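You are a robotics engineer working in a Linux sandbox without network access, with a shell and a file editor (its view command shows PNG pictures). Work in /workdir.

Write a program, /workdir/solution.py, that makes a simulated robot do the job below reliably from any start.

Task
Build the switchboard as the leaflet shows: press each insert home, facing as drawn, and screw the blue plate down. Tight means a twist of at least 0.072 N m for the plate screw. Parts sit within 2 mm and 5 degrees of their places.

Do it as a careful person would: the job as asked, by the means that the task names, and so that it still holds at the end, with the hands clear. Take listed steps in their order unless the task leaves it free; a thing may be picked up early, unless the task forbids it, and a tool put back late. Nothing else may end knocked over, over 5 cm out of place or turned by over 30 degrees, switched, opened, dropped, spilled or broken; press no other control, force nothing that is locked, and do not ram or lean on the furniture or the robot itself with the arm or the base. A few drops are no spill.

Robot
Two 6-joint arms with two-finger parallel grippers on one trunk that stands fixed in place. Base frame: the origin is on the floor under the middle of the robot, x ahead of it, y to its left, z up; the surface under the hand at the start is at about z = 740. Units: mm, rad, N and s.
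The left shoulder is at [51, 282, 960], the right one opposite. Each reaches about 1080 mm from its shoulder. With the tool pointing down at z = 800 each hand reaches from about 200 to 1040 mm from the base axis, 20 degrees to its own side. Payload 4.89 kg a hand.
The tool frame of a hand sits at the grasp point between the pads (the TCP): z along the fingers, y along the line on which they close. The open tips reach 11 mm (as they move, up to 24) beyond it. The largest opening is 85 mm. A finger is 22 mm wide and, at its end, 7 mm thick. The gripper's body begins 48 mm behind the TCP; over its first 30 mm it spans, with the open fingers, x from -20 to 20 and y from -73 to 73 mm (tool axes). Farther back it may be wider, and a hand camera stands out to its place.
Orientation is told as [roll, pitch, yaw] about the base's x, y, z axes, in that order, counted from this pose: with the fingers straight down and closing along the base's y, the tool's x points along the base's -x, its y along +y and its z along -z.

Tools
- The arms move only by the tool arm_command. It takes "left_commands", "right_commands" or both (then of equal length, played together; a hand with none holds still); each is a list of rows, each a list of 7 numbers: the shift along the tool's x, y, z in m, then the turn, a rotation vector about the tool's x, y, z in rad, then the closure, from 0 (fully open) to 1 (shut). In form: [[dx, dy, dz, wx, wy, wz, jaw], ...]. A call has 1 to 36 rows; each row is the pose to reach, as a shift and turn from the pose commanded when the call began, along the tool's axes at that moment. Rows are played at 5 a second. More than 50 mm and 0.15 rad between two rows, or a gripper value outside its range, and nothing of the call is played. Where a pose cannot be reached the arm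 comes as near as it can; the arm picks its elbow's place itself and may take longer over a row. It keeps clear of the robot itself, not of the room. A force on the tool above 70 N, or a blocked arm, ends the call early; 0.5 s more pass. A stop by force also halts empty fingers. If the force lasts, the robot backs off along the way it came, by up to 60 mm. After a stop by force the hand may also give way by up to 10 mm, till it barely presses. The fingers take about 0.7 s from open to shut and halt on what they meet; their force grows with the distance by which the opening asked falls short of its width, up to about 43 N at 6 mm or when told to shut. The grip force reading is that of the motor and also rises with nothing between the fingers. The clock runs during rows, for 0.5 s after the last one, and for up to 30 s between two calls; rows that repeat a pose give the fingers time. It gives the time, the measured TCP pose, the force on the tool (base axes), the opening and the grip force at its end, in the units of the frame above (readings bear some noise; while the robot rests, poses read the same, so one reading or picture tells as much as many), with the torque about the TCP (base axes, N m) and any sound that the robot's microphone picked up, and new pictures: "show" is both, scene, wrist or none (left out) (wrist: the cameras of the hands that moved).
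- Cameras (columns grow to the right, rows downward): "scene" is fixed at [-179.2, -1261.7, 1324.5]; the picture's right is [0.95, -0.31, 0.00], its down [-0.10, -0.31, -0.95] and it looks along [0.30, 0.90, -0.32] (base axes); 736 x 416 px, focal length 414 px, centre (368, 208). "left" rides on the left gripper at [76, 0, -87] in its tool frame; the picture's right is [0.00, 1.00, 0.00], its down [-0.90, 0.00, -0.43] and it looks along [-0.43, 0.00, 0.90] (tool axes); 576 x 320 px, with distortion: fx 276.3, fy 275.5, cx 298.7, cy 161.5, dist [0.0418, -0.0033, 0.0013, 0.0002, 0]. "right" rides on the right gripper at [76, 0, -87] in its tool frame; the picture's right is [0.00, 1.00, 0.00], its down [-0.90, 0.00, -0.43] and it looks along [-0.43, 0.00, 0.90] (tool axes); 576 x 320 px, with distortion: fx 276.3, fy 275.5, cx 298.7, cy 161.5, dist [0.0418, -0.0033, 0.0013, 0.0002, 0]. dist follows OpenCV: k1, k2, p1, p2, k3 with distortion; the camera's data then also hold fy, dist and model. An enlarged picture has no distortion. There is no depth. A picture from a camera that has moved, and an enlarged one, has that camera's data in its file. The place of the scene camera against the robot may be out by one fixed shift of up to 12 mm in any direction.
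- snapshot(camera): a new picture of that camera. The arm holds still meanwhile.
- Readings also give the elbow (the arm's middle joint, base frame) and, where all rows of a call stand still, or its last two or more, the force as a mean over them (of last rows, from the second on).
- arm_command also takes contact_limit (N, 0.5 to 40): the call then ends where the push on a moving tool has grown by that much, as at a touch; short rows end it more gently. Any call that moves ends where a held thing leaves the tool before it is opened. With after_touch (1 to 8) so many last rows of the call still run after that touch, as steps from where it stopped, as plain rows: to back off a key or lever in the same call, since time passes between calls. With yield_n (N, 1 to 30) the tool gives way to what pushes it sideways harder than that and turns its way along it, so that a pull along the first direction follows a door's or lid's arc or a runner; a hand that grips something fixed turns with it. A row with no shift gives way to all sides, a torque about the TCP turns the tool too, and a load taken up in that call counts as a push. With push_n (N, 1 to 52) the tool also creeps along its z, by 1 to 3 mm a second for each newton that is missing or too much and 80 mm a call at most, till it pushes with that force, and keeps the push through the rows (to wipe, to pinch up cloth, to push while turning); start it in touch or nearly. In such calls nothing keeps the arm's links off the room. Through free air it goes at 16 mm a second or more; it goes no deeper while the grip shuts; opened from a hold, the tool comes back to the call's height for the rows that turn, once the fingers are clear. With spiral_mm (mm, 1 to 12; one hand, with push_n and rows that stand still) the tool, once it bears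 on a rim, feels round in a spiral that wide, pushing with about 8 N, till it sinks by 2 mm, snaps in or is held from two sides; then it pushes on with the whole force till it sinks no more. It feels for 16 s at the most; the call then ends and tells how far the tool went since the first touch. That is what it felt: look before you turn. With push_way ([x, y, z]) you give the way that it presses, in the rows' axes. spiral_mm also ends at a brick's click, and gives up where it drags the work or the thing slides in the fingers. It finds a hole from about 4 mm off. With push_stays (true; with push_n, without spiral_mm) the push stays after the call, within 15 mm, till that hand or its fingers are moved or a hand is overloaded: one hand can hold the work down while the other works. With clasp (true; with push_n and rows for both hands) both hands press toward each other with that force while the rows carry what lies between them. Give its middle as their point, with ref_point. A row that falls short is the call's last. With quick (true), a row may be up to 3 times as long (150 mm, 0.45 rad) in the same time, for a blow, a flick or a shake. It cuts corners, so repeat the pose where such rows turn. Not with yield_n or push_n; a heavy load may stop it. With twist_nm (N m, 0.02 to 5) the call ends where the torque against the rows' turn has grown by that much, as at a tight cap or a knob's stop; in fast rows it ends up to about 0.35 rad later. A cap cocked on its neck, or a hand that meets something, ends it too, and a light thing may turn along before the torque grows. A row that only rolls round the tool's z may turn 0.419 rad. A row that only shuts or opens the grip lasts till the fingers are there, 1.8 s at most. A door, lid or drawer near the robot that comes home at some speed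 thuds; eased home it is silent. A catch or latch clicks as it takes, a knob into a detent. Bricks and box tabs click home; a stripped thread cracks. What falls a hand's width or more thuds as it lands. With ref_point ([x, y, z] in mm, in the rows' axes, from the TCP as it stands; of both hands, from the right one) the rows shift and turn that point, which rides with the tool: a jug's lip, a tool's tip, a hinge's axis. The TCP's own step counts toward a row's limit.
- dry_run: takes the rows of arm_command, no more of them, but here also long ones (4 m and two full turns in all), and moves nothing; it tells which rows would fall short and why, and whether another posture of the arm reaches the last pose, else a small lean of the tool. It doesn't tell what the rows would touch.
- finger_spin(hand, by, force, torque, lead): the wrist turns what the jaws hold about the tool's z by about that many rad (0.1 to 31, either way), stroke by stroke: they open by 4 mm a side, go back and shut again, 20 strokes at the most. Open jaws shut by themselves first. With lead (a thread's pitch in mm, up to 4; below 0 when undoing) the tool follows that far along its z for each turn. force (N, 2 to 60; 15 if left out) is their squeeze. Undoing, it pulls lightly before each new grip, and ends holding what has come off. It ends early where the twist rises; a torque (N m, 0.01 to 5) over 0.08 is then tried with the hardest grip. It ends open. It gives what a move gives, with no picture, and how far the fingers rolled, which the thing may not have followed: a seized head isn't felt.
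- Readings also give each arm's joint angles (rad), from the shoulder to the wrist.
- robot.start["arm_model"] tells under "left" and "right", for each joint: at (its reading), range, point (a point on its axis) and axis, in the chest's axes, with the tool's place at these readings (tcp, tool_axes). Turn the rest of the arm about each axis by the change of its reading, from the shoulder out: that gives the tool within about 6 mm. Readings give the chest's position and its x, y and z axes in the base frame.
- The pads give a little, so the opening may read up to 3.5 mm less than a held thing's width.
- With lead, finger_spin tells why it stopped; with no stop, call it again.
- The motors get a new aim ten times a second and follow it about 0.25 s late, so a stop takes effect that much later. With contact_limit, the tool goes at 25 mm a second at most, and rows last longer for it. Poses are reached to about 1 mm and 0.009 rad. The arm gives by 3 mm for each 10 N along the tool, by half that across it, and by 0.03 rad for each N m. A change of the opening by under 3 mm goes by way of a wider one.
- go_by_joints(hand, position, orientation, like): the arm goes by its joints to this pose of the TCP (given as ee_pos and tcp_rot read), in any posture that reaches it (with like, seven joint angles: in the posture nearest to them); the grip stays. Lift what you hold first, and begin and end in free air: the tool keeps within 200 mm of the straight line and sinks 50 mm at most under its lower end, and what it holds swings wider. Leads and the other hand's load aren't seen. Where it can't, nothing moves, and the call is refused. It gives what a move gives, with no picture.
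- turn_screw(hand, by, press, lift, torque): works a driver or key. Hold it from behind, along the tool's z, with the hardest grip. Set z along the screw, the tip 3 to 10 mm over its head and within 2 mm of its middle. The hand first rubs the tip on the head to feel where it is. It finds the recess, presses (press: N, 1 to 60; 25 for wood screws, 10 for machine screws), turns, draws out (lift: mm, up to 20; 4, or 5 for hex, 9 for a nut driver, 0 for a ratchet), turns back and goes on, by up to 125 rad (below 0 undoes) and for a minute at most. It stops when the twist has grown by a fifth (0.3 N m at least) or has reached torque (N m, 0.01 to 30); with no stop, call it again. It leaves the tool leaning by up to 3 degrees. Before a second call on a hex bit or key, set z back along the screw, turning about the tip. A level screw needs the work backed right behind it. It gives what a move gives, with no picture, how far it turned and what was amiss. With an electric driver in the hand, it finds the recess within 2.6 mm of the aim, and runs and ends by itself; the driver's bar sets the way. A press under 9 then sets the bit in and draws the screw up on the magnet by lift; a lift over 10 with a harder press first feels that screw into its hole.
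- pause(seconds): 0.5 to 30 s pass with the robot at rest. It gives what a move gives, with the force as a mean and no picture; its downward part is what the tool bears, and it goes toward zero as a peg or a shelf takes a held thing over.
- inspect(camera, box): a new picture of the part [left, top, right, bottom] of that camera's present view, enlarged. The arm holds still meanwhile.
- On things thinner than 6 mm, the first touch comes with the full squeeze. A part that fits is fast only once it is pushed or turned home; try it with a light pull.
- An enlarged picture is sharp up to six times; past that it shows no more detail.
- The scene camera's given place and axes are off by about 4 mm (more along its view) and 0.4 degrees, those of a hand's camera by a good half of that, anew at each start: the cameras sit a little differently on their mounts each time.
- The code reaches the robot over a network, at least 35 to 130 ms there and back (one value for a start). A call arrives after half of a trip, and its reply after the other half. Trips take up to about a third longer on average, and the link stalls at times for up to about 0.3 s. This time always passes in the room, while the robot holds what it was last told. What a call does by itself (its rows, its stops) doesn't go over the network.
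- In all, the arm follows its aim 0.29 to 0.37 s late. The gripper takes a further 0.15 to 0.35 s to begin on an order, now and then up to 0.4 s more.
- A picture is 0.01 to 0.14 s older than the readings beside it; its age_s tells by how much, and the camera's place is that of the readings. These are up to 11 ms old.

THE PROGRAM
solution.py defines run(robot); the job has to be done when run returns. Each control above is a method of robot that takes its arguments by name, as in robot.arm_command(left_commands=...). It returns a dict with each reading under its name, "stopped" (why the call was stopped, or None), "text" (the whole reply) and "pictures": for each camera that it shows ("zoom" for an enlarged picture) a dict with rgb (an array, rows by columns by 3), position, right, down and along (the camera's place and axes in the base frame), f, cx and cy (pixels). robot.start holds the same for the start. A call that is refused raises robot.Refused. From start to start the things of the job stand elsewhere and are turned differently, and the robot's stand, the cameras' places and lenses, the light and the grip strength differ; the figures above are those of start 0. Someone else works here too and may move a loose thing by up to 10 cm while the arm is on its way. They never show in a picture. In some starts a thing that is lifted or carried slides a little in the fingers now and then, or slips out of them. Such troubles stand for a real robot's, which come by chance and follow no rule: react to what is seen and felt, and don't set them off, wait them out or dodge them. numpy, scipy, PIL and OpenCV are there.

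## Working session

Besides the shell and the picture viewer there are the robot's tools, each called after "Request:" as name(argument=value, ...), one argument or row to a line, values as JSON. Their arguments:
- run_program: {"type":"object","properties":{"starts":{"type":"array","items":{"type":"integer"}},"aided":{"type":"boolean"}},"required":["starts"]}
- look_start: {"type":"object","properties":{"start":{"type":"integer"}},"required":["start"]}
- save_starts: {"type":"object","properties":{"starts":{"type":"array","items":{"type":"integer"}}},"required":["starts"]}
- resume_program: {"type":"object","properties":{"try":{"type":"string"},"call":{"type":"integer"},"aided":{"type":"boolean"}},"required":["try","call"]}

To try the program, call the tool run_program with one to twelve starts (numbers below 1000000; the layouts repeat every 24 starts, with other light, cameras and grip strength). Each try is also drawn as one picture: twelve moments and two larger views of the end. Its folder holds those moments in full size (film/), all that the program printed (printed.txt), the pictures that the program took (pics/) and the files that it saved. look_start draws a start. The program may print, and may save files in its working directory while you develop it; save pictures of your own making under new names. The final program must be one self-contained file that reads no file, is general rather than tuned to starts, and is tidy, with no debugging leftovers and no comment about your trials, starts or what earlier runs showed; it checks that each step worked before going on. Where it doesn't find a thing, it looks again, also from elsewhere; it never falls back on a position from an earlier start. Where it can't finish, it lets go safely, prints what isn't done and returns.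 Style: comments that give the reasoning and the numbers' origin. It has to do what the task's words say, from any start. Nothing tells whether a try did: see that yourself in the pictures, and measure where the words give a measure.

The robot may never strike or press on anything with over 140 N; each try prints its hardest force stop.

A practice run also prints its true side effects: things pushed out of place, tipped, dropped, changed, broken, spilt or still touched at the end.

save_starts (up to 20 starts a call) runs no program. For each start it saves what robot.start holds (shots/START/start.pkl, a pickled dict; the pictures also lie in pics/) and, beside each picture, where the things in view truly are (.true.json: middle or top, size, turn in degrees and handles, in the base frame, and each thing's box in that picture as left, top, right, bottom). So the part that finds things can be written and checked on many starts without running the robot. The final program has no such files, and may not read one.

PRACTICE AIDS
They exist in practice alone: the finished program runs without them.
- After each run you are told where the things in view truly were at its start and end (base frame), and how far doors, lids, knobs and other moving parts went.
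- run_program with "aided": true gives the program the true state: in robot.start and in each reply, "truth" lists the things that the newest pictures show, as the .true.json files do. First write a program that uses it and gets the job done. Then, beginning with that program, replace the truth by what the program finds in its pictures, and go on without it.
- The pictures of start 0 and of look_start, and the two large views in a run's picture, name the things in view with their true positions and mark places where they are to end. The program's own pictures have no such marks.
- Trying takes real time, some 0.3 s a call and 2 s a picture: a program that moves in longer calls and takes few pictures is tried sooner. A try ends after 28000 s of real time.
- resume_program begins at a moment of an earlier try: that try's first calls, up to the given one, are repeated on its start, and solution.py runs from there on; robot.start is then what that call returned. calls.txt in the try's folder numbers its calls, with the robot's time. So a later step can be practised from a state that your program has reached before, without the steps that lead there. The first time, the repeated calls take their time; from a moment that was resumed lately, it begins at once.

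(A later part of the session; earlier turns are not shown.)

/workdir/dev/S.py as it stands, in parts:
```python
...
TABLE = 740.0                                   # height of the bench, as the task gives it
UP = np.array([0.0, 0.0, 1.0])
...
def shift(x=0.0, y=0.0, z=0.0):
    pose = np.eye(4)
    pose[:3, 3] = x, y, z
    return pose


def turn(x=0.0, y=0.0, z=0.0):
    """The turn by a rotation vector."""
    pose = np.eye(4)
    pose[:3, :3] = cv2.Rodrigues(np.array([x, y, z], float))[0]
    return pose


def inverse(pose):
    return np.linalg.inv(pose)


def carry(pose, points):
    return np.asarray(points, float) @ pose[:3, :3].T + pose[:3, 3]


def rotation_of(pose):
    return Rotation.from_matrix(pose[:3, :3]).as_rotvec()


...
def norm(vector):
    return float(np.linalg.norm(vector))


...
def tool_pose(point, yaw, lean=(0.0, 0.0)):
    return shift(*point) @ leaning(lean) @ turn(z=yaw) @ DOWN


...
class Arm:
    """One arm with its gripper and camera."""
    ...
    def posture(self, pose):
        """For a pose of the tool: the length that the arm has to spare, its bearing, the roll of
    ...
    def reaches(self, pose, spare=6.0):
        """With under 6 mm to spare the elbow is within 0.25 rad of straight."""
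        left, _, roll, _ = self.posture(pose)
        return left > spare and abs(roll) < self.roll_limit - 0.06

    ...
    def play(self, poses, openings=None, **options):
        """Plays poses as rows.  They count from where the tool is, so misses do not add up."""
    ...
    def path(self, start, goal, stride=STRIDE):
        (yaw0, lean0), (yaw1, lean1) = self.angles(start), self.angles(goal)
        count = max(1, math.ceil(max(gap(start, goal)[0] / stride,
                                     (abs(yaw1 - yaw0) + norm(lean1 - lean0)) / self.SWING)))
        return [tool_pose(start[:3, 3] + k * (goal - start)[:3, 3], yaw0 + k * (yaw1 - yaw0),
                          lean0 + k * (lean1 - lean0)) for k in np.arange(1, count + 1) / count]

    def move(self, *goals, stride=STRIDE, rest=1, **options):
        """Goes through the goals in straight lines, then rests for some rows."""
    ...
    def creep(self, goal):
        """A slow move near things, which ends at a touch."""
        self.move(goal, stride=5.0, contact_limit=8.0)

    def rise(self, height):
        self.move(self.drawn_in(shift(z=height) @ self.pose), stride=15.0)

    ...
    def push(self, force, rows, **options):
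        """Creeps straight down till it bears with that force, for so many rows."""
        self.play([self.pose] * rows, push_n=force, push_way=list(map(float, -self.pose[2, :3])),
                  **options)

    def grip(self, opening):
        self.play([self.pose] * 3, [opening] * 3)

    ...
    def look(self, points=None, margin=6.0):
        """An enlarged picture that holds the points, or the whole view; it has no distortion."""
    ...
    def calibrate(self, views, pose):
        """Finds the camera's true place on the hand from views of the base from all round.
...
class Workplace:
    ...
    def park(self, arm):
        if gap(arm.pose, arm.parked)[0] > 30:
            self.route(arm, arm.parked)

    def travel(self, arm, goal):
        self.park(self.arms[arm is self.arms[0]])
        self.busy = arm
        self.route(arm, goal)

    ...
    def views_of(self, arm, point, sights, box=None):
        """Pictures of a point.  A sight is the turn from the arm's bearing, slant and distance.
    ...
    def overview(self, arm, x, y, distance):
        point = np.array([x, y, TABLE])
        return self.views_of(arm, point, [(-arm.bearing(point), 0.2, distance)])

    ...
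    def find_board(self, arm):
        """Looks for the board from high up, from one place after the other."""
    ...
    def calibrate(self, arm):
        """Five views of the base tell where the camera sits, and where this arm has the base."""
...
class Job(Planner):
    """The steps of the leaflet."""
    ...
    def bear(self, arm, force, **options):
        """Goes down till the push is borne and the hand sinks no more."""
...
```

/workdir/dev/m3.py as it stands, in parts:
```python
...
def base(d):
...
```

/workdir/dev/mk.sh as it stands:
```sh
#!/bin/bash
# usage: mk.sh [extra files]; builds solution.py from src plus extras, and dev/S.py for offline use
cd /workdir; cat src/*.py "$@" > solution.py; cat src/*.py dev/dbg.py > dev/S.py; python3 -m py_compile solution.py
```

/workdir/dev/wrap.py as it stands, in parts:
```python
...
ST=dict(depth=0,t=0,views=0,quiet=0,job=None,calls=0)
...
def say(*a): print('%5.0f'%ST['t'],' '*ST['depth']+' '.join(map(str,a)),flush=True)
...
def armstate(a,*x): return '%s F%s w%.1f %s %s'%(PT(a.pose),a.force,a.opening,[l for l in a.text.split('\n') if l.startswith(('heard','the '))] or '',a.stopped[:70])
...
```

```bash
cd /workdir; for s in 5 8 4; do echo == $s; grep -E "HEAD|CURVE|TRIAL|RUN|Stopped|Error" runs/023_start$s/out.txt | tail -n +11 | sed -E 's/\[\(\[[0-9.-]+, [0-9.-]+, /z/; s/\], / /; s/\)\]//;' | cut -c1-200; done
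```

```text
== 5
  370 HEAD lean 0.0 1.4 0.75 (807.1 -51.9 740.2 y-97.9 t0.0) z773.0 130.0
  385 RUN 8 dz -0.3 sank 0.3 gone 3.00 [-2.2 -2.9  7. ] 0.01 
  399 RUN 9 dz -0.3 sank 0.5 gone 3.00 [-1.9 -2.7 10. ] 0.03 
  414 RUN 10 dz -0.4 sank 0.2 gone 3.00 [-2.5 -2.6  5.5] -0.03 
  433 RUN 11 dz -0.4 sank 0.3 gone 2.99 [-2.1 -0.4  5.9] 0.0 
  444 HEAD lean 0.0 0.1 0.75 (807.4 -51.5 740.2 y-97.8 t0.0) z771.0 -172.0
  468 CURVE 15 4 [-0.03, 0.03, 0.02, 0.0, -0.01, 0.05, -0.01, 0.0, 0.0] still 0.02 [-3.2  0.3 15.5] [-1.6 -1.6 14.1] w 0.4 z771.0 76.0
  497 CURVE 15 4 [-0.01, 0.02, 0.03, 0.01, 0.02, 0.0, 0.04, 0.04, 0.06] still 0.02 [-2.5 -2.1 17.3] [-0.9 -1.8 15.4] w 0.0 z771.0 -3.0
  527 CURVE 30 4 [-0.04, 0.03, 0.03, 0.01, 0.03, 0.05, 0.05, 0.07, 0.05] still 0.02 [-6.2 -2.4 30.9] [-0.8 -3.6 30.5] w 0.1 z771.0 -15.0
  536 HEAD lean 0.0 -0.0 0.77 (808.3 -51.1 740.2 y-97.8 t0.0) z771.0 -15.0
  566 CURVE 30 4 [0.02, 0.06, 0.02, 0.05, 0.0, 0.11, 0.04, 0.05, 0.06] still 0.02 [-4.9 -2.7 31.3] [-1.5 -2.9 29.5] w 0.0 z771.0 -20.0
  599 CURVE 45 4 [0.01, 0.07, 0.08, 0.06, 0.05, 0.05, 0.1, 0.08, 0.07] still 0.05 [-10.5  -5.2  45.8] [-0.8 -5.9 44.7] w 1.5 z771.0 -24.0
  627 CURVE 45 0 [0.04, 0.03, 0.06, 0.1, 0.07, 0.14, 0.05, 0.09, 0.07] still 0.04 [-8.8 -1.2 42.4] [-5.1 -5.3 46.1] w 0.0 z771.0 -29.0
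  636 HEAD lean 0.0 -0.7 0.81 (809.8 -49.5 740.3 y-97.7 t0.0) z771.0 -29.0
  663 CURVE 45 6 [0.03, 0.09, 0.02, 0.06, 0.05, 0.08, 0.1, 0.13, 0.11] still 0.06 [-11.1  -4.2  47. ] [ 0.1 -8.9 46.3] w 7.2 z771.0 -30.0
  696 CURVE 52 6 [0.02, 0.11, 0.03, 0.02, 0.07, 0.08, 0.09, 0.14, 0.14] still 0.03 [-10.4  -4.9  52. ] [ -1.6 -11.4  51.6] w 7.9 z771.0 -32.0
  728 CURVE 52 7.5 [-0.04, 0.21, 0.2, 0.2, 0.16, 0.15, 0.22, 0.18, 0.19] still 0.16 [-3.8  1.1  4.3] [-0.9 -6.7 52.1] w 8.8 z771.0 -34.0
  737 HEAD lean 0.0 -1.3 0.85 (809.0 -47.7 740.4 y-98.8 t0.0) z771.0 -34.0
  816 TRIAL 0.08:0.01 0.10:0.21 0.12:0.68 0.15:1.00 0.20:0.99
  824 HEAD lean 0.0 -0.8 0.8 (810.8 -46.6 740.7 y-98.6 t0.0) z771.0 -37.0
  836 HEAD lean 0.43 4.6 0.78 (810.1 -47.1 739.9 y-98.4 t0.0) []
  854 RUN 0 dz -2.2 sank 1.0 gone 2.40 [-3.1 -3.3  8.3] -0.02 
  874 RUN 1 dz -0.2 sank 0.0 gone 2.39 [-1.2 -0.8  8.4] -0.01 
  890 RUN 2 dz -1.1 sank 0.7 gone 2.40 [-2.4 -3.1  7.6] -0.03 
  910 RUN 3 dz 0.8 sank 0.5 gone 2.39 [-2.8 -0.8 10.5] 0.02 
  922 HEAD lean 0.43 4.0 0.8 (810.4 -46.8 739.6 y-98.4 t0.0) []
  938 RUN 4 dz -3.4 sank 0.4 gone 2.40 [-3.5 -2.2 11. ] 0.03 
  958 RUN 5 dz 0.9 sank 0.6 gone 2.40 [-1.9 -1.1  7.9] -0.03 
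  975 RUN 6 dz -1.5 sank 0.8 gone 2.40 [-0.8 -2.6 10.2] 0.03 
  990 RUN 7 dz 0.6 sank 0.4 gone 2.40 [ 0.7 -2.4  9.9] 0.02 
 1002 HEAD lean 0.43 3.0 0.81 (810.7 -46.6 739.7 y-98.3 t0.0) []
 1019 RUN 8 dz -3.6 sank 0.7 gone 2.40 [-2.8 -2.9  7.7] 0.0 
 1039 RUN 9 dz 0.9 sank 0.7 gone 2.40 [-0.6 -3.5  7.7] 0.0 
 1058 RUN 10 dz -1.5 sank 0.7 gone 2.40 [-2.2 -1.   7.9] -0.03 
 1075 RUN 11 dz 0.3 sank -0.1 gone 2.40 [-2.5  0.3  8.2] -0.02 
 1087 HEAD lean 0.43 1.6 0.81 (810.5 -46.5 739.7 y-98.3 t0.0) []
 1103 RUN 12 dz -3.5 sank 0.3 gone 2.39 [-2.  -1.9 10.8] 0.0 
 1124 RUN 13 dz 0.8 sank 0.7 gone 2.40 [-1.9 -1.7  8.5] 0.0 
 1139 RUN 14 dz -1.1 sank 0.4 gone 2.40 [-2.8 -2.6  9.5] 0.01 
 1159 RUN 15 dz 0.4 sank 0.5 gone 2.40 [-1.4 -3.4 10.7] -0.01 
 1172 HEAD lean 0.43 0.4 0.81 (810.7 -46.2 739.7 y-98.3 t0.0) []
 1200 CURVE 15 4 [0.01, -0.03, 0.01, 0.03, 0.07, 0.02, 0.01, -0.01, 0.05] still 0.05 [ 0.  -3.1 14.4] [-1.5 -1.6 15. ] w 0.0 z771.0 -33.0
 1233 CURVE 15 4 [0.0, 0.05, 0.05, 0.06, 0.04, 0.04, 0.02, 0.04, 0.06] still 0.03 [ 0.9 -2.8 15.9] [ 1.3 -1.  15. ] w 0.1 z771.0 -41.0
 1262 CURVE 30 4 [0.03, 0.02, 0.06, 0.03, 0.07, 0.07, 0.1, 0.05, 0.04] still 0.02 [-2.4  0.1 30. ] [ 2.2 -1.9 29.9] w 0.0 z771.0 -45.0
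 1273 HEAD lean 0.43 0.2 0.81 (811.0 -46.1 739.7 y-98.1 t0.0) []
 1304 CURVE 30 4 [-0.03, 0.05, 0.1, 0.06, 0.08, 0.11, 0.02, -0.02, 0.0] still 0.0 [-2.1 -0.3 32. ] [-6.1 -6.7 29.8] w 1.8 z771.0 -49.0
 1338 CURVE 45 4 [0.05, 0.08, 0.15, 0.16, 0.14, 0.1, 0.06, 0.12, 0.09] still 0.03 [-9.1 -0.2 44.6] [-8.1  2.6 46.4] w 8.8 z771.0 -61.0
 1372 CURVE 45 0 [0.01, 0.01, 0.04, 0.02, 0.06, 0.12, 0.08, 0.13, 0.0] still 0.01 [-10.4   0.5  45.4] [-2.1  1.6 44.4] w 0.0 z771.0 -62.0
 1383 HEAD lean 0.43 0.5 0.81 (814.1 -49.2 739.6 y-97.4 t0.0) []
 1414 CURVE 45 6 [0.02, 0.14, 0.1, 0.09, 0.09, 0.1, 0.14, 0.21, 0.14] still 0.13 [-8.9 -0.1 44.2] [ 6.3  1.5 43.5] w 6.0 z771.0 -65.0
Stopped: the right arm stopped short (stopped in row 3 (right hand): the held thing left the tool; the commanded pose is now the measured one).  Not put in: nothing.  Screws tight: 0 of 4.
== 8
  383 HEAD lean 0.0 1.6 0.87 (684.7 -190.3 739.7 y-90.0 t0.0) z773.0 -127.0
  398 RUN 8 dz -0.8 sank 0.1 gone 3.00 [ 0.2 -3.8  7.6] 0.01 
  418 RUN 9 dz -0.4 sank 0.1 gone 3.00 [-0.5 -2.7  8.6] 0.0 
  433 RUN 10 dz -0.5 sank 0.4 gone 3.00 [-1.9 -0.2  6.5] 0.02 
  453 RUN 11 dz -0.3 sank 0.4 gone 3.00 [1.  1.3 6.9] 0.01 
  464 HEAD lean 0.0 0.1 0.86 (684.5 -190.1 739.6 y-90.0 t0.0) z771.0 -88.0
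  494 CURVE 15 4 [0.0, 0.0, 0.02, 0.0, 0.0, -0.03, -0.01, 0.01, -0.01] still 0.01 [-0.7  0.7 15.3] [-0.1 -2.5 14.5] w 1.2 z771.0 159.0
  522 CURVE 15 4 [0.01, 0.04, 0.02, -0.01, 0.02, 0.05, 0.01, -0.03, 0.0] still -0.02 [-2.  -2.3 13.5] [ 1.7 -2.  15.2] w 0.6 z771.0 102.0
  555 CURVE 30 4 [0.02, 0.07, 0.06, 0.09, 0.05, 0.08, 0.08, 0.07, 0.07] still 0.04 [-4.6 -0.4 31. ] [-2.3 -5.  31.8] w 0.0 z771.0 84.0
  564 HEAD lean 0.0 -0.4 0.73 (685.2 -189.2 739.7 y-90.1 t0.0) z771.0 84.0
  590 CURVE 30 4 [0.01, 0.05, 0.04, 0.01, 0.05, 0.04, 0.04, 0.01, 0.06] still 0.02 [-4.5 -1.4 30.7] [-2.2 -3.7 31. ] w 0.0 z771.0 79.0
  622 CURVE 45 4 [-0.02, 0.08, 0.01, 0.14, 0.12, 0.08, 0.09, 0.13, 0.1] still 0.03 [-10.3  -5.4  46. ] [-2.2 -6.4 44.8] w 0.0 z771.0 74.0
  655 CURVE 45 0 [-0.01, 0.08, 0.11, 0.04, 0.09, 0.1, 0.1, 0.15, 0.07] still -0.02 [-9.5 -5.2 43.9] [-2.1 -3.9 42.9] w 0.0 z771.0 69.0
  664 HEAD lean 0.0 -0.7 0.95 (686.9 -187.0 739.6 y-90.5 t0.0) z771.0 69.0
  699 CURVE 45 6 [0.0, -0.05, 0.01, 0.17, 0.38, 0.98, 1.23, 1.06, 1.06] still 1.04 [-9.4 -4.1 44.4] [-5.6 -6.1 47.2] w 88.2 []
  732 CURVE 52 6 [0.18, 0.28, 0.23, 0.28, 0.15, 0.4, 0.43, 0.16, 0.25] still 0.22 [-10.4  -5.9  51.2] [ -0.6 -16.   51.1] w 13.1 []
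  773 CURVE 52 7.5 [0.14, 0.32, 0.31, -0.07, 0.1, 0.12, 0.6, 0.59, 0.15] still 0.01 [-8.7 -5.7 51.5] [-5.6 -3.7 20.6] w 76.0 []
  782 HEAD lean 0.0 0.5 0.0 (686.9 -187.0 739.6 y-90.5 t0.0) []
  849 TRIAL 0.08:0.01 0.10:0.01 0.12:0.01 0.15:0.01 0.20:0.12
  857 HEAD lean 0.0 0.5 0.0 (686.9 -187.0 739.6 y-90.5 t0.0) []
  869 HEAD lean 0.43 0.5 0.0 (686.9 -187.0 739.6 y-90.5 t0.0) []
  886 RUN 0 dz -21.8 sank 20.7 gone 2.40 [-1.2 -1.2  9.6] 0.04 
  907 RUN 1 dz -20.5 sank 0.3 gone 2.40 [ 0.4 -0.3  7.4] 0.03 
  928 RUN 2 dz 0.0 sank 0.2 gone 2.39 [-1.   1.1  8.2] -0.01 
  949 RUN 3 dz -0.1 sank 0.0 gone 2.39 [-0.6 -1.7  7.5] 0.01 
  964 HEAD lean 0.43 0.5 0.0 (686.9 -187.0 739.6 y-90.5 t0.0) []
  982 RUN 4 dz -22.1 sank 20.3 gone 2.40 [ 2.1 -4.5  6.8] 0.03 
 1002 RUN 5 dz -20.2 sank 0.1 gone 2.40 [ 1.9 -3.9 10.1] 0.06 
 1023 RUN 6 dz -0.2 sank -0.2 gone 2.40 [-1.  -1.   7.5] 0.04 
 1044 RUN 7 dz 0.1 sank -0.1 gone 2.40 [-0.5 -0.7 10.5] 0.07 
 1059 HEAD lean 0.43 0.5 0.0 (686.9 -187.0 739.6 y-90.5 t0.0) []
 1072 RUN 8 dz -21.6 sank 20.7 gone 2.40 [ 2.3 -4.7  8.3] 0.05 
 1089 RUN 9 dz -20.9 sank 0.0 gone 2.39 [-2.5  1.2  8.1] 0.05 
 1110 RUN 10 dz 0.1 sank 0.1 gone 2.40 [ 1.7 -0.8  6.5] -0.01 
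 1130 RUN 11 dz 0.1 sank 0.0 gone 2.39 [-0.5 -0.7  7. ] 0.02 
 1145 HEAD lean 0.43 0.5 0.0 (686.9 -187.0 739.6 y-90.5 t0.0) []
 1176 CURVE 15 4 [0.0, 0.02, 0.01, 0.06, 0.06, 0.06, 0.06, 0.04, 0.08] still 0.03 [-1.1  0.2  6.1] [-1.3 -1.7 13.9] w 4.2 []
 1204 CURVE 15 4 [0.02, 0.08, 0.04, 0.08, 0.07, 0.09, 0.09, 0.04, 0.06] still 0.03 [-1.4  0.1  3.9] [-2.  1. 16.] w 4.5 []
 1236 CURVE 30 4 [0.04, 0.1, 0.13, 0.11, 0.1, 0.15, 0.1, 0.13, 0.12] still 0.05 [-3.8 -0.9 28.4] [-0.2 -0.2 31.3] w 3.6 []
 1246 HEAD lean 0.43 0.5 0.0 (686.9 -187.0 739.6 y-90.5 t0.0) []
 1278 CURVE 30 4 [0.03, 0.11, 0.15, 0.12, 0.11, 0.13, 0.07, -0.07, 0.11] still 0.09 [-7.5  1.1 29.5] [-0.4  0.1 29.8] w 2.9 []
 1313 CURVE 45 4 [0.0, 0.14, 0.21, 0.2, 0.16, 0.18, 0.2, 0.16, 0.16] still 0.14 [-10.8   1.6  44.6] [-0.1 -2.3 46.3] w 3.8 []
 1348 CURVE 45 0 [0.03, 0.09, 0.12, 0.13, 0.09, 0.14, 0.11, 0.13, 0.13] still 0.06 [-10.7   0.3  45.7] [-3.4 -1.8 46.3] w 0.0 []
 1358 HEAD lean 0.43 0.5 0.0 (686.9 -187.0 739.6 y-90.5 t0.0) []
 1391 CURVE 45 6 [-0.03, -0.05, 0.23, 0.2, 0.2, 0.21, 0.16, 0.2, 0.21] still 0.15 [-10.5   1.9  45.1] [ 2.1 -1.3 44.5] w 7.4 []
 1421 CURVE 52 6 [0.01, 0.24, 0.26, 0.21, 0.2, 0.18, 0.22, 0.2, 0.24] still 0.18 [-8.8 -0.6 50.7] [ 3.1 -4.1 51.9] w 7.4 []
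 1460 CURVE 52 7.5 [-0.01, 0.07, 0.28, 0.2, 0.24, 0.25, 0.09, 0.01, 0.17] still -0.02 [-9.4  1.  50.8] [-3.7  0.1  9.1] w 88.1 []
 1471 HEAD lean 0.43 0.5 0.0 (686.9 -187.0 739.6 y-90.5 t0.0) []
 1537 TRIAL 0.08:0.01 0.10:0.01 0.12:0.01 0.15:0.01 0.20:1.00
 1547 HEAD lean 0.43 0.5 0.0 (686.9 -187.0 739.6 y-90.5 t0.0) []
== 4
  365 HEAD lean 0.0 1.7 0.84 (582.2 -96.2 739.6 y-93.0 t0.0) z773.0 -179.0
  379 RUN 8 dz -0.4 sank 0.4 gone 3.00 [-2.5  0.   7.9] -0.01 
  398 RUN 9 dz -0.3 sank 0.4 gone 3.00 [-1.  -0.6  8.4] 0.02 
  418 RUN 10 dz -0.3 sank 0.4 gone 2.99 [-0.5 -1.1  7. ] -0.01 
  436 RUN 11 dz -0.6 sank 0.3 gone 2.99 [-1.2  0.6  6.8] 0.02 
  447 HEAD lean 0.0 -0.4 0.9 (582.1 -96.0 739.7 y-93.0 t0.0) z771.0 -113.0
  476 CURVE 15 4 [0.01, -0.03, 0.03, 0.03, 0.04, -0.01, 0.05, 0.03, -0.01] still 0.02 [-3.2 -2.3 15. ] [-1.5 -2.9 13.7] w 0.0 z771.0 133.0
  506 CURVE 15 4 [0.0, -0.01, 0.02, 0.03, 0.01, 0.03, -0.01, 0.04, 0.02] still 0.03 [-2.8 -1.3 14.5] [-1.  -1.1 12.7] w 0.0 z771.0 77.0
  537 CURVE 30 4 [0.0, 0.03, -0.04, 0.01, 0.06, 0.05, 0.06, 0.08, 0.07] still 0.01 [-4.4 -3.2 31.2] [-1.2 -2.9 31.4] w 0.4 z771.0 68.0
  545 HEAD lean 0.0 -0.6 0.93 (582.9 -95.0 739.7 y-93.1 t0.0) z771.0 68.0
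  571 CURVE 30 4 [0.03, 0.06, 0.04, 0.03, 0.06, 0.04, 0.05, 0.09, 0.06] still 0.04 [-3.5 -2.9 31.3] [ 1.  -4.  29.4] w 0.1 z771.0 63.0
  604 CURVE 45 4 [0.0, 0.05, 0.07, 0.07, 0.04, 0.05, 0.14, 0.04, 0.12] still 0.05 [-8.8 -4.9 45.8] [-1.2 -7.5 45.6] w 1.3 z771.0 57.0
  636 CURVE 45 0 [0.01, 0.07, 0.13, 0.06, 0.14, 0.12, 0.14, 0.07, 0.11] still 0.03 [-8.5 -7.9 45.2] [-1.7 -5.1 44.5] w 0.2 z771.0 52.0
  645 HEAD lean 0.0 -0.1 0.88 (584.3 -92.6 739.7 y-93.3 t0.0) z771.0 52.0
  670 CURVE 45 6 [0.01, 0.09, 0.05, 0.06, 0.02, 0.03, 0.06, 0.08, 0.13] still 0.05 [-9.3 -7.8 45.4] [ 1.4 -8.8 46.8] w 6.9 z771.0 51.0
  703 CURVE 52 6 [0.03, 0.13, 0.15, 0.04, 0.09, 0.04, 0.05, 0.07, 0.14] still -0.01 [-9.3 -9.4 51.1] [-2.5 -3.1 50.6] w 8.3 z771.0 47.0
  736 CURVE 52 7.5 [0.0, 0.08, 0.05, 0.07, 0.09, 0.1, 0.14, 0.07, 0.14] still 0.04 [-2.8 -7.9 52. ] [-4.1  0.1 53.8] w 11.4 z771.0 43.0
  744 HEAD lean 0.0 -0.3 0.89 (587.3 -88.8 739.7 y-93.9 t0.0) z771.0 43.0
Stopped: the right arm stopped short (stopped in row 4 (right hand): the held thing left the tool; the commanded pose is now the measured one).  Not put in: nothing.  Screws tight: 0 of 4.
```

```bash
cd /workdir && python3 - <<'EOF'
import sys; sys.path.insert(0,'dev')
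from S import *
st=pickle.load(open('shots/4/start.pkl','rb'))
class R: start=st
a=Arm(R(),'right'); print(a.foot,a.span,a.offset,a.link,a.hand,a.roll_limit); print(st['arm_model']['right']['range']); print(np.array(st['arm_model']['right']['point']))
EOF
cat > dev/xc.py <<'EOF'

# ---- dev: look at the driver
def _build(self):
    arm = self.arms[0]; robot = arm.robot
    self.park(self.arms[1]); self.find_board(arm); self.calibrate(arm)
    def truth(): return [t for t in robot.snapshot(camera='right')['truth'] if 'driver' in t['name']]
    for dy in -400, -500, -330:
        self.overview(arm, self.base[0, 3] - 40, self.base[1, 3] + dy, 330); D = truth()
        if D: break
    say('DRIVER', D, ST['views']); D = D[0]
    p = np.array(D['centre']); h = np.array(D['handles'][0]); u = (p - h) / norm(p - h); yaw = math.atan2(u[1], u[0]); side = np.cross(UP, u)
    box = lambda c, a, b: [c + i * a * u + j * b * side + k * b * UP for i in (-1, 1) for j in (-1, 1) for k in (-1, 1)]
    self.views_of(arm, p, [(1.57, 0.0, 200), (1.57, 0.8, 200), (-1.57, 0.8, 200)], box(p, 100, 5))
    tip = p + 98 * u
    self.views_of(arm, tip, [(1.57, 0.0, 170), (1.57, 0.8, 150), (-1.57, 0.8, 150)], box(tip, 1, 1))
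    say('VIEWS', ST['views'])
    best = None
    for lean in 0.2, 0.4, 0.6, 0.8, 1.0, 1.1:
        for s in 0, math.pi:
            g = tool_pose(h - 10 * u + 6 * UP, yaw + s, lean * u[:2])
            back = inverse(arm.pose); step = back @ g
            r = robot.dry_run(right_commands=[[*map(float, step[:3, 3] / 1000), *map(float, rotation_of(step)), 0.0]])
            say('DRY', lean, s, arm.reaches(g), np.round(arm.posture(g)[:3], 2), arm.posture(g)[3][1], [l for l in r['text'].split('\n') if not l.startswith(('left', 'right_', 'chest', 't:'))][:2])
            if not s and lean <= 0.8 and norm((arm.posture(g)[3][1] - arm.foot)[:2]) > 260: best = g, lean
    g, lean = best; arm.asked = 55; self.travel(arm, g @ shift(z=-60)); arm.creep(g); arm.look(); arm.grip(0); arm.grip(0); arm.look(); say('GRIP', lean, truth(), arm.reply['right_finger_force'])
    D0 = shift(*p) @ turn(z=yaw); held = inverse(arm.pose) @ D0
    arm.rise(80); arm.look(); say('LIFT', armstate(arm), arm.reply['right_ft_torque'], truth())
    up = shift(h[0] + 100, h[1], TABLE + 102 + 60) @ turn(z=yaw) @ turn(y=math.pi / 2) @ inverse(held)
    arm.rise(120); arm.move(up, rest=3); arm.look(); T = carry(arm.pose @ held, [[102, 0, 0]]); arm.look(T, 15); say('UP', armstate(arm), arm.reply['right_ft_torque'], truth(), T, ST['views'])
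    arm.play(arm.path(arm.pose, shift(z=-70) @ arm.pose, 3), contact_limit=3); T = carry(arm.pose @ held, [[102, 0, 0]]); arm.look(T, 15); say('TOUCH', armstate(arm), T, truth())
    for f in 6, 12, 20:
        arm.push(f, 8); say('PUSH', arm.reply['right_ft_torque'], truth())
    arm.look(T, 15); arm.rise(60); arm.move(shift(z=150) @ g, shift(z=30) @ g); arm.creep(shift(z=2) @ g); self.bear(arm, 3); arm.grip(55); arm.move(arm.pose @ shift(z=-50), stride=10); say('END', truth())
Job.build=_build
EOF
dev/mk.sh dev/wrap.py dev/xc.py
```

```text
[  60.  -419.9  959.8] 816.9610204656244 134.08194 100.05405999999996 242.03027 3.05433
[[-2.96706, 2.96706], [-1.65806, 1.95477], [0.0, 0.0], [0.03491, 2.86234], [-1.15192, 4.76475], [-2.96706, 2.96706], [-3.05433, 3.05433]]
[[  60.  -420.     0. ]
 [  58.9 -282.     0. ]
 [  58.9 -282.     0. ]
 [ 120.8 -412.5  420.6]
 [ 508.7 -409.5  364.3]
 [ 507.7 -282.5  364.3]
 [ 607.8 -281.7  264.3]]
```

Request:
run_program(
  starts=[4,5,8],
  aided=true,
)

```text
start 4: the program ran to its end; ended at 101 s after 58 calls; force stops 0; side effects: none; picture: runs/024_start4/film.png
truly, at the start (base frame, mm): wooden switchboard base middle [582.0, -95.0, 757.0], turned -93.0 degrees; blue face plate middle [589.0, -313.0, 746.0], turned 0.0 degrees; three pin socket middle [716.0, 106.0, 755.0], turned 170.0 degrees; three pin socket middle [487.0, 231.0, 755.0], turned -123.0 degrees; three pin socket middle [780.0, 293.0, 755.0], turned -162.0 degrees; iron regulator middle [445.0, 325.0, 759.0], turned 127.0 degrees; fuse base middle [711.0, -56.0, 755.0], turned 127.0 degrees; cream switch middle [390.0, -254.0, 757.0], turned 4.0 degrees; cream switch middle [650.0, 83.0, 757.0], turned -131.0 degrees; green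 pilot lamp middle [543.0, 309.0, 756.0], turned 149.0 degrees; black charging outlet middle [588.0, 197.0, 755.0], turned 12.0 degrees; white fuse bridge middle [494.0, 141.0, 752.0], turned -122.0 degrees; plate screw middle [578.0, 137.0, 750.0], turned -165.0 degrees; cross screwdriver middle [536.0, -466.0, 755.0], turned 7.0 degrees; yellow phone middle [480.0, 465.0, 748.0], turned -178.0 degrees; headset middle [635.0, 490.0, 748.0], turned -6.0 degrees
truly, at the end (base frame, mm): wooden switchboard base middle [582.0, -95.0, 757.0], turned -93.0 degrees; blue face plate middle [589.0, -313.0, 746.0], turned 0.0 degrees; three pin socket middle [716.0, 106.0, 755.0], turned 170.0 degrees; three pin socket middle [487.0, 231.0, 755.0], turned -123.0 degrees; three pin socket middle [780.0, 293.0, 755.0], turned -162.0 degrees; iron regulator middle [445.0, 325.0, 759.0], turned 127.0 degrees; fuse base middle [711.0, -56.0, 755.0], turned 127.0 degrees; red main switch middle [394.0, 244.0, 757.0], turned -29.0 degrees; cream switch middle [390.0, -254.0, 757.0], turned 4.0 degrees; cream switch middle [389.0, 66.0, 757.0], turned 122.0 degrees; cream switch middle [650.0, 83.0, 757.0], turned -131.0 degrees; green pilot lamp middle [543.0, 309.0, 756.0], turned 149.0 degrees; black charging outlet middle [588.0, 197.0, 755.0], turned 12.0 degrees; white fuse bridge middle [494.0, 141.0, 752.0], turned -122.0 degrees; plate screw middle [578.0, 137.0, 750.0], turned -165.0 degrees; green cell middle [541.0, -717.0, 779.0], turned -90.0 degrees
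80s real, 29 calls, 16 views
DRIVER [{'name': 'cross screwdriver', 'centre': [536.0, -466.0, 755.0], 'size': [204.0, 34
VIEWS 13
DRY 0.2 0 True [572.7  -0.5   0.7] [ 337.5 -429.5  982.4] ['every row is in reach']
DRY 0.2 3.141592653589793 True [572.7  -0.5  -2.5] [ 337.5 -429.5  982.4] ['every row is i
DRY 0.4 0 True [618.3  -0.6   0.7] [ 299.5 -429.3  954.5] ['every row is in reach']
DRY 0.4 3.141592653589793 True [618.3  -0.6  -2.4] [ 299.5 -429.3  954.5] ['every row is i
DRY 0.6 0 True [653.8  -0.8   0.8] [ 267.3 -429.   920.4] ['every row is in reach']
DRY 0.6 3.141592653589793 True [653.8  -0.8  -2.4] [ 267.3 -429.   920.4] ['every row is i
DRY 0.8 0 True [670.8  -0.9   0.8] [ 241.8 -428.6  881. ] ["right hand would fall short: r
DRY 0.8 3.141592653589793 True [670.8  -0.9  -2.3] [ 241.8 -428.6  881. ] ["right hand wou
DRY 1.0 0 True [662.1  -1.    0.9] [ 223.6 -428.6  836.9] ["right hand would fall short: r
DRY 1.0 3.141592653589793 True [662.1  -1.   -2.3] [ 223.6 -428.6  836.9] ["right hand wou

start 5: the program ran to its end; ended at 45 s after 23 calls; force stops 0; side effects: none; picture: runs/024_start5/film.png
truly, at the start (base frame, mm): wooden switchboard base middle [805.0, -52.0, 757.0], turned -98.0 degrees; blue face plate middle [797.0, -284.0, 746.0], turned 2.0 degrees; three pin socket middle [978.0, 13.0, 755.0], turned -78.0 degrees; three pin socket middle [650.0, 407.0, 755.0], turned 23.0 degrees; three pin socket middle [786.0, 355.0, 755.0], turned 19.0 degrees; iron regulator middle [884.0, 131.0, 759.0], turned 68.0 degrees; fuse base middle [801.0, 184.0, 755.0], turned 147.0 degrees; red main switch middle [667.0, 170.0, 757.0], turned 75.0 degrees; cream switch middle [779.0, 434.0, 757.0], turned -121.0 degrees;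 cream switch middle [813.0, 125.0, 757.0], turned 70.0 degrees; cream switch middle [650.0, 332.0, 757.0], turned 130.0 degrees; green pilot lamp middle [662.0, 260.0, 756.0], turned 114.0 degrees; black charging outlet middle [947.0, 296.0, 755.0], turned -138.0 degrees; white fuse bridge middle [716.0, 188.0, 752.0], turned -9.0 degrees; plate screw middle [742.0, 139.0, 750.0], turned 0.0 degrees; plate screw middle [953.0, -45.0, 750.0], turned 64.0 degrees
truly, at the end (base frame, mm): wooden switchboard base middle [805.0, -52.0, 757.0], turned -98.0 degrees; blue face plate middle [797.0, -284.0, 746.0], turned 2.0 degrees; three pin socket middle [978.0, 13.0, 755.0], turned -78.0 degrees; three pin socket middle [650.0, 407.0, 755.0], turned 23.0 degrees; three pin socket middle [786.0, 355.0, 755.0], turned 19.0 degrees; iron regulator middle [884.0, 131.0, 759.0], turned 68.0 degrees; fuse base middle [801.0, 184.0, 755.0], turned 147.0 degrees; red main switch middle [667.0, 170.0, 757.0], turned 75.0 degrees; cream switch middle [779.0, 434.0, 757.0], turned -121.0 degrees; cream switch middle [813.0, 125.0, 757.0], turned 70.0 degrees; cream switch middle [650.0, 332.0, 757.0], turned 130.0 degrees; green pilot lamp middle [662.0, 260.0, 756.0], turned 114.0 degrees; black charging outlet middle [947.0, 296.0, 755.0], turned -138.0 degrees; white fuse bridge middle [716.0, 188.0, 752.0], turned -9.0 degrees; plate screw middle [953.0, -45.0, 750.0], turned 64.0 degrees; plate screw middle [630.0, 49.0, 750.0], turned 121.0 degrees
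43s real, 13 calls, 9 views
DRIVER [] 9
 line 2054, in run
    try: _run(robot)
         ~~~~^^^^^^^
  File "solution.py", line 1965, in run
    job.build()
    ~~~~~~~~~^^
  File "solution.py", line 2066, in _build
    say('DRIVER', D, ST['views']); D = D[0]
                                       ~^^^
IndexError: list index out of range

start 8: the program ran to its end; ended at 48 s after 23 calls; force stops 0; side effects: none; picture: runs/024_start8/film.png
truly, at the start (base frame, mm): wooden switchboard base middle [685.0, -190.0, 757.0], turned -91.0 degrees; blue face plate middle [645.0, -430.0, 746.0], turned 0.0 degrees; three pin socket middle [727.0, 32.0, 755.0], turned 166.0 degrees; three pin socket middle [780.0, 171.0, 755.0], turned 87.0 degrees; three pin socket middle [606.0, 291.0, 755.0], turned -4.0 degrees; iron regulator middle [597.0, 87.0, 759.0], turned 100.0 degrees; fuse base middle [622.0, 22.0, 755.0], turned 92.0 degrees; red main switch middle [838.0, 79.0, 757.0], turned 134.0 degrees; cream switch middle [878.0, 14.0, 757.0], turned -26.0 degrees; cream switch middle [929.0, 111.0, 757.0], turned -8.0 degrees; cream switch middle [641.0, 152.0, 757.0], turned -53.0 degrees; green pilot lamp middle [857.0, 278.0, 756.0], turned -91.0 degrees; black charging outlet middle [550.0, -272.0, 755.0], turned 108.0 degrees; white fuse bridge middle [493.0, 61.0, 752.0], turned -7.0 degrees; plate screw middle [579.0, -192.0, 750.0], turned 24.0 degrees; plate screw middle [790.0, 20.0, 750.0], turned 151.0 degrees
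truly, at the end (base frame, mm): wooden switchboard base middle [685.0, -190.0, 757.0], turned -91.0 degrees; blue face plate middle [645.0, -430.0, 746.0], turned 0.0 degrees; three pin socket middle [727.0, 32.0, 755.0], turned 166.0 degrees; three pin socket middle [780.0, 171.0, 755.0], turned 87.0 degrees; three pin socket middle [606.0, 291.0, 755.0], turned -4.0 degrees; iron regulator middle [597.0, 87.0, 759.0], turned 100.0 degrees; fuse base middle [622.0, 22.0, 755.0], turned 92.0 degrees; red main switch middle [838.0, 79.0, 757.0], turned 134.0 degrees; cream switch middle [878.0, 14.0, 757.0], turned -26.0 degrees; cream switch middle [929.0, 111.0, 757.0], turned -8.0 degrees; cream switch middle [641.0, 152.0, 757.0], turned -53.0 degrees; green pilot lamp middle [857.0, 278.0, 756.0], turned -91.0 degrees; black charging outlet middle [550.0, -272.0, 755.0], turned 108.0 degrees; white fuse bridge middle [493.0, 61.0, 752.0], turned -7.0 degrees; plate screw middle [579.0, -192.0, 750.0], turned 24.0 degrees; plate screw middle [791.0, -265.0, 750.0], turned 65.0 degrees
46s real, 13 calls, 9 views
DRIVER [] 9
 line 2054, in run
    try: _run(robot)
         ~~~~^^^^^^^
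  File "solution.py", line 1965, in run
    job.build()
    ~~~~~~~~~^^
  File "solution.py", line 2066, in _build
    say('DRIVER', D, ST['views']); D = D[0]
                                       ~^^^
IndexError: list index out of range
```

```bash
cd /workdir; ls; ls src dev runs | head -120; wc -l src/*.py; cat runs/024_start4/out.txt | head -80
```

```text
__pycache__
dev
pics
runs
shots
solution.py
src
start0
v
dev:
S.py
core1.py
dbg.py
fast.py
lib0.py
m1.py
m2.py
m3.py
m4.py
mk.sh
mont.py
skip.py
sub.py
t1.py
t10.py
t11.py
t12.py
t13.py
t14.py
t15.py
t16.py
t17.py
t18.py
t19.py
t2.py
t20.py
t21.py
t22.py
t23.py
t3.py
t4.py
t5.py
t6.py
t7.py
t8.py
t9.py
v1.py
v2.py
wrap.py
x1.py
x10.py
x11.py
x2.py
x3.py
x4.py
x4h.py
x5.py
x6.py
x7.py
x8.py
x9.py
xa.py
xb.py
xc.py

runs:
002_start1
004_start1
005_start1
006_start1
007_start1
008_start1
009_start4
010_start1
011_start1
012_start1
013_start25
013_start49
013_start73
014_start49
015_start49
016_start49
017_start49
018_start25
019_start0
019_start14
019_start19
019_start20
019_start21
019_start6
020_start0
020_start1
020_start4
021_start1
021_start2
021_start3
021_start5
022_start1
022_start13
022_start5
022_start8
023_start4
023_start5
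023_start8
024_start4
024_start5
024_start8

src:
10_basics.py
20_shapes.py
30_vision.py
35_search.py
37_bench.py
40_arm.py
42_place.py
45_plan.py
50_job.py
   69 src/10_basics.py
  272 src/20_shapes.py
  205 src/30_vision.py
  246 src/35_search.py
   72 src/37_bench.py
  260 src/40_arm.py
  271 src/42_place.py
  176 src/45_plan.py
  404 src/50_job.py
 1975 total
    5 > find_board right
    8    rec [v0] board (643.2 -317.6 739.9 y5.0 t0.0) d [-6.8 12.4 -0.1] 175.4 g0.02
    8    rec [v0] board (838.9 -144.1 740.1 y98.0 t0.0) d [-3.1 13.9  0.1] 179.1 g0.03
    8    rec [v0] board (578.7 -95.7 741.0 y-92.7 t0.0) d [-7.3 -1.7  1. ] 179.9 g0.99
    8 > calibrate right
   33    rec [v1 v2 v3 v4 v5] base (581.8 -95.9 740.7 y-92.8 t0.0) d [ 0.  0. -0.] 0.0 g0.99
   33 < calibrate -> None (array([-1.5,  0.2,  0.8, -0.4,  0.2,  0.1]), array([ 0. ,  0. , -0.7]), '(581.8 -95.9 740.0 y-92.8 t0.0)')
   41 DRIVER [{'name': 'cross screwdriver', 'centre': [536.0, -466.0, 755.0], 'size': [204.0, 34.0, 31.0], 'yaw': 7.0, 'tilt': 0, 'foot_top_z': [740.0, 771.0], 'handles': [[480.0, -473.0, 755.0]]}] 7
   74 VIEWS 13
   74 DRY 0.2 0 True [572.7  -0.5   0.7] [ 337.5 -429.5  982.4] ['every row is in reach']
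   74 DRY 0.2 3.141592653589793 True [572.7  -0.5  -2.5] [ 337.5 -429.5  982.4] ['every row is in reach']
   74 DRY 0.4 0 True [618.3  -0.6   0.7] [ 299.5 -429.3  954.5] ['every row is in reach']
   74 DRY 0.4 3.141592653589793 True [618.3  -0.6  -2.4] [ 299.5 -429.3  954.5] ['every row is in reach']
   74 DRY 0.6 0 True [653.8  -0.8   0.8] [ 267.3 -429.   920.4] ['every row is in reach']
   74 DRY 0.6 3.141592653589793 True [653.8  -0.8  -2.4] [ 267.3 -429.   920.4] ['every row is in reach']
   74 DRY 0.8 0 True [670.8  -0.9   0.8] [ 241.8 -428.6  881. ] ["right hand would fall short: row 1 (row 1: the arm would meet the robot's body; short by 22.0 mm and 0.227 rad; no clear posture reaches the last pose from here; it does with the tool turned by [-0.157, 0.175, -0.14] rad about the base axes)"]
   74 DRY 0.8 3.141592653589793 True [670.8  -0.9  -2.3] [ 241.8 -428.6  881. ] ["right hand would fall short: row 1 (row 1: the arm would meet the robot's body; short by 11.0 mm and 0.122 rad; no clear posture reaches the last pose from here; it does with the tool turned by [0.175, 0.017, 0.192] rad about the base axes)"]
   74 DRY 1.0 0 True [662.1  -1.    0.9] [ 223.6 -428.6  836.9] ["right hand would fall short: row 1 (row 1: the arm would meet the robot's body; short by 44.0 mm and 0.454 rad; no clear posture reaches the last pose from here; it does with the tool turned by [-0.14, -0.017, -0.227] rad about the base axes)"]
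   74 DRY 1.0 3.141592653589793 True [662.1  -1.   -2.3] [ 223.6 -428.6  836.9] ["right hand would fall short: row 1 (row 1: the arm would meet the robot's body; short by 27.0 mm and 0.297 rad; no clear posture reaches the last pose from here; it does with the tool turned by [0.035, -0.262, 0.0] rad about the base axes)"]
   74 DRY 1.1 0 True [648.2  -1.1   0.9] [ 217.3 -429.2  812.8] ["right hand would fall short: row 1 (row 1: the arm would meet the robot's body; short by 50.0 mm and 0.524 rad; another posture of the arm reaches the last pose)"]
   74 DRY 1.1 3.141592653589793 True [648.2  -1.1  -2.3] [ 217.3 -429.2  812.8] ["right hand would fall short: row 1 (row 1: the arm would meet the robot's body; short by 33.0 mm and 0.384 rad; another posture of the arm reaches the last pose)"]
   87 < grip 0 -> None [469.2 -474.3 764.4 y7 l0.20] F[-3.   1.8  9.3] w33.7  
   88 < grip 0 -> None [469.2 -474.3 764.4 y7 l0.20] F[-3.   1.9  9.4] w33.7  
   88 GRIP 0.2 [{'name': 'cross screwdriver', 'centre': [536.0, -466.0, 755.0], 'size': [204.0, 34.0, 31.0], 'yaw': 7.0, 'tilt': 1, 'foot_top_z': [739.0, 771.0], 'handles': [[480.0, -473.0, 755.0]]}] 34.1
   90 LIFT [468.4 -473.5 840.8 y7 l0.20] F[-0.5  0.1 -1.3] w33.7   [0.02, 0.05, -0.02] [{'name': 'cross screwdriver', 'centre': [535.0, -466.0, 832.0], 'size': [204.0, 34.0, 31.0], 'yaw': 7.0, 'tilt': 1, 'foot_top_z': [816.0, 848.0], 'handles': [[479.0, -472.0, 832.0]]}]
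Stopped: the right arm stopped short (stopped in row 10 (right hand): the held thing left the tool; the commanded pose is now the measured one).  Not put in: all.  Screws tight: 0 of 4.
   96 > recover
```

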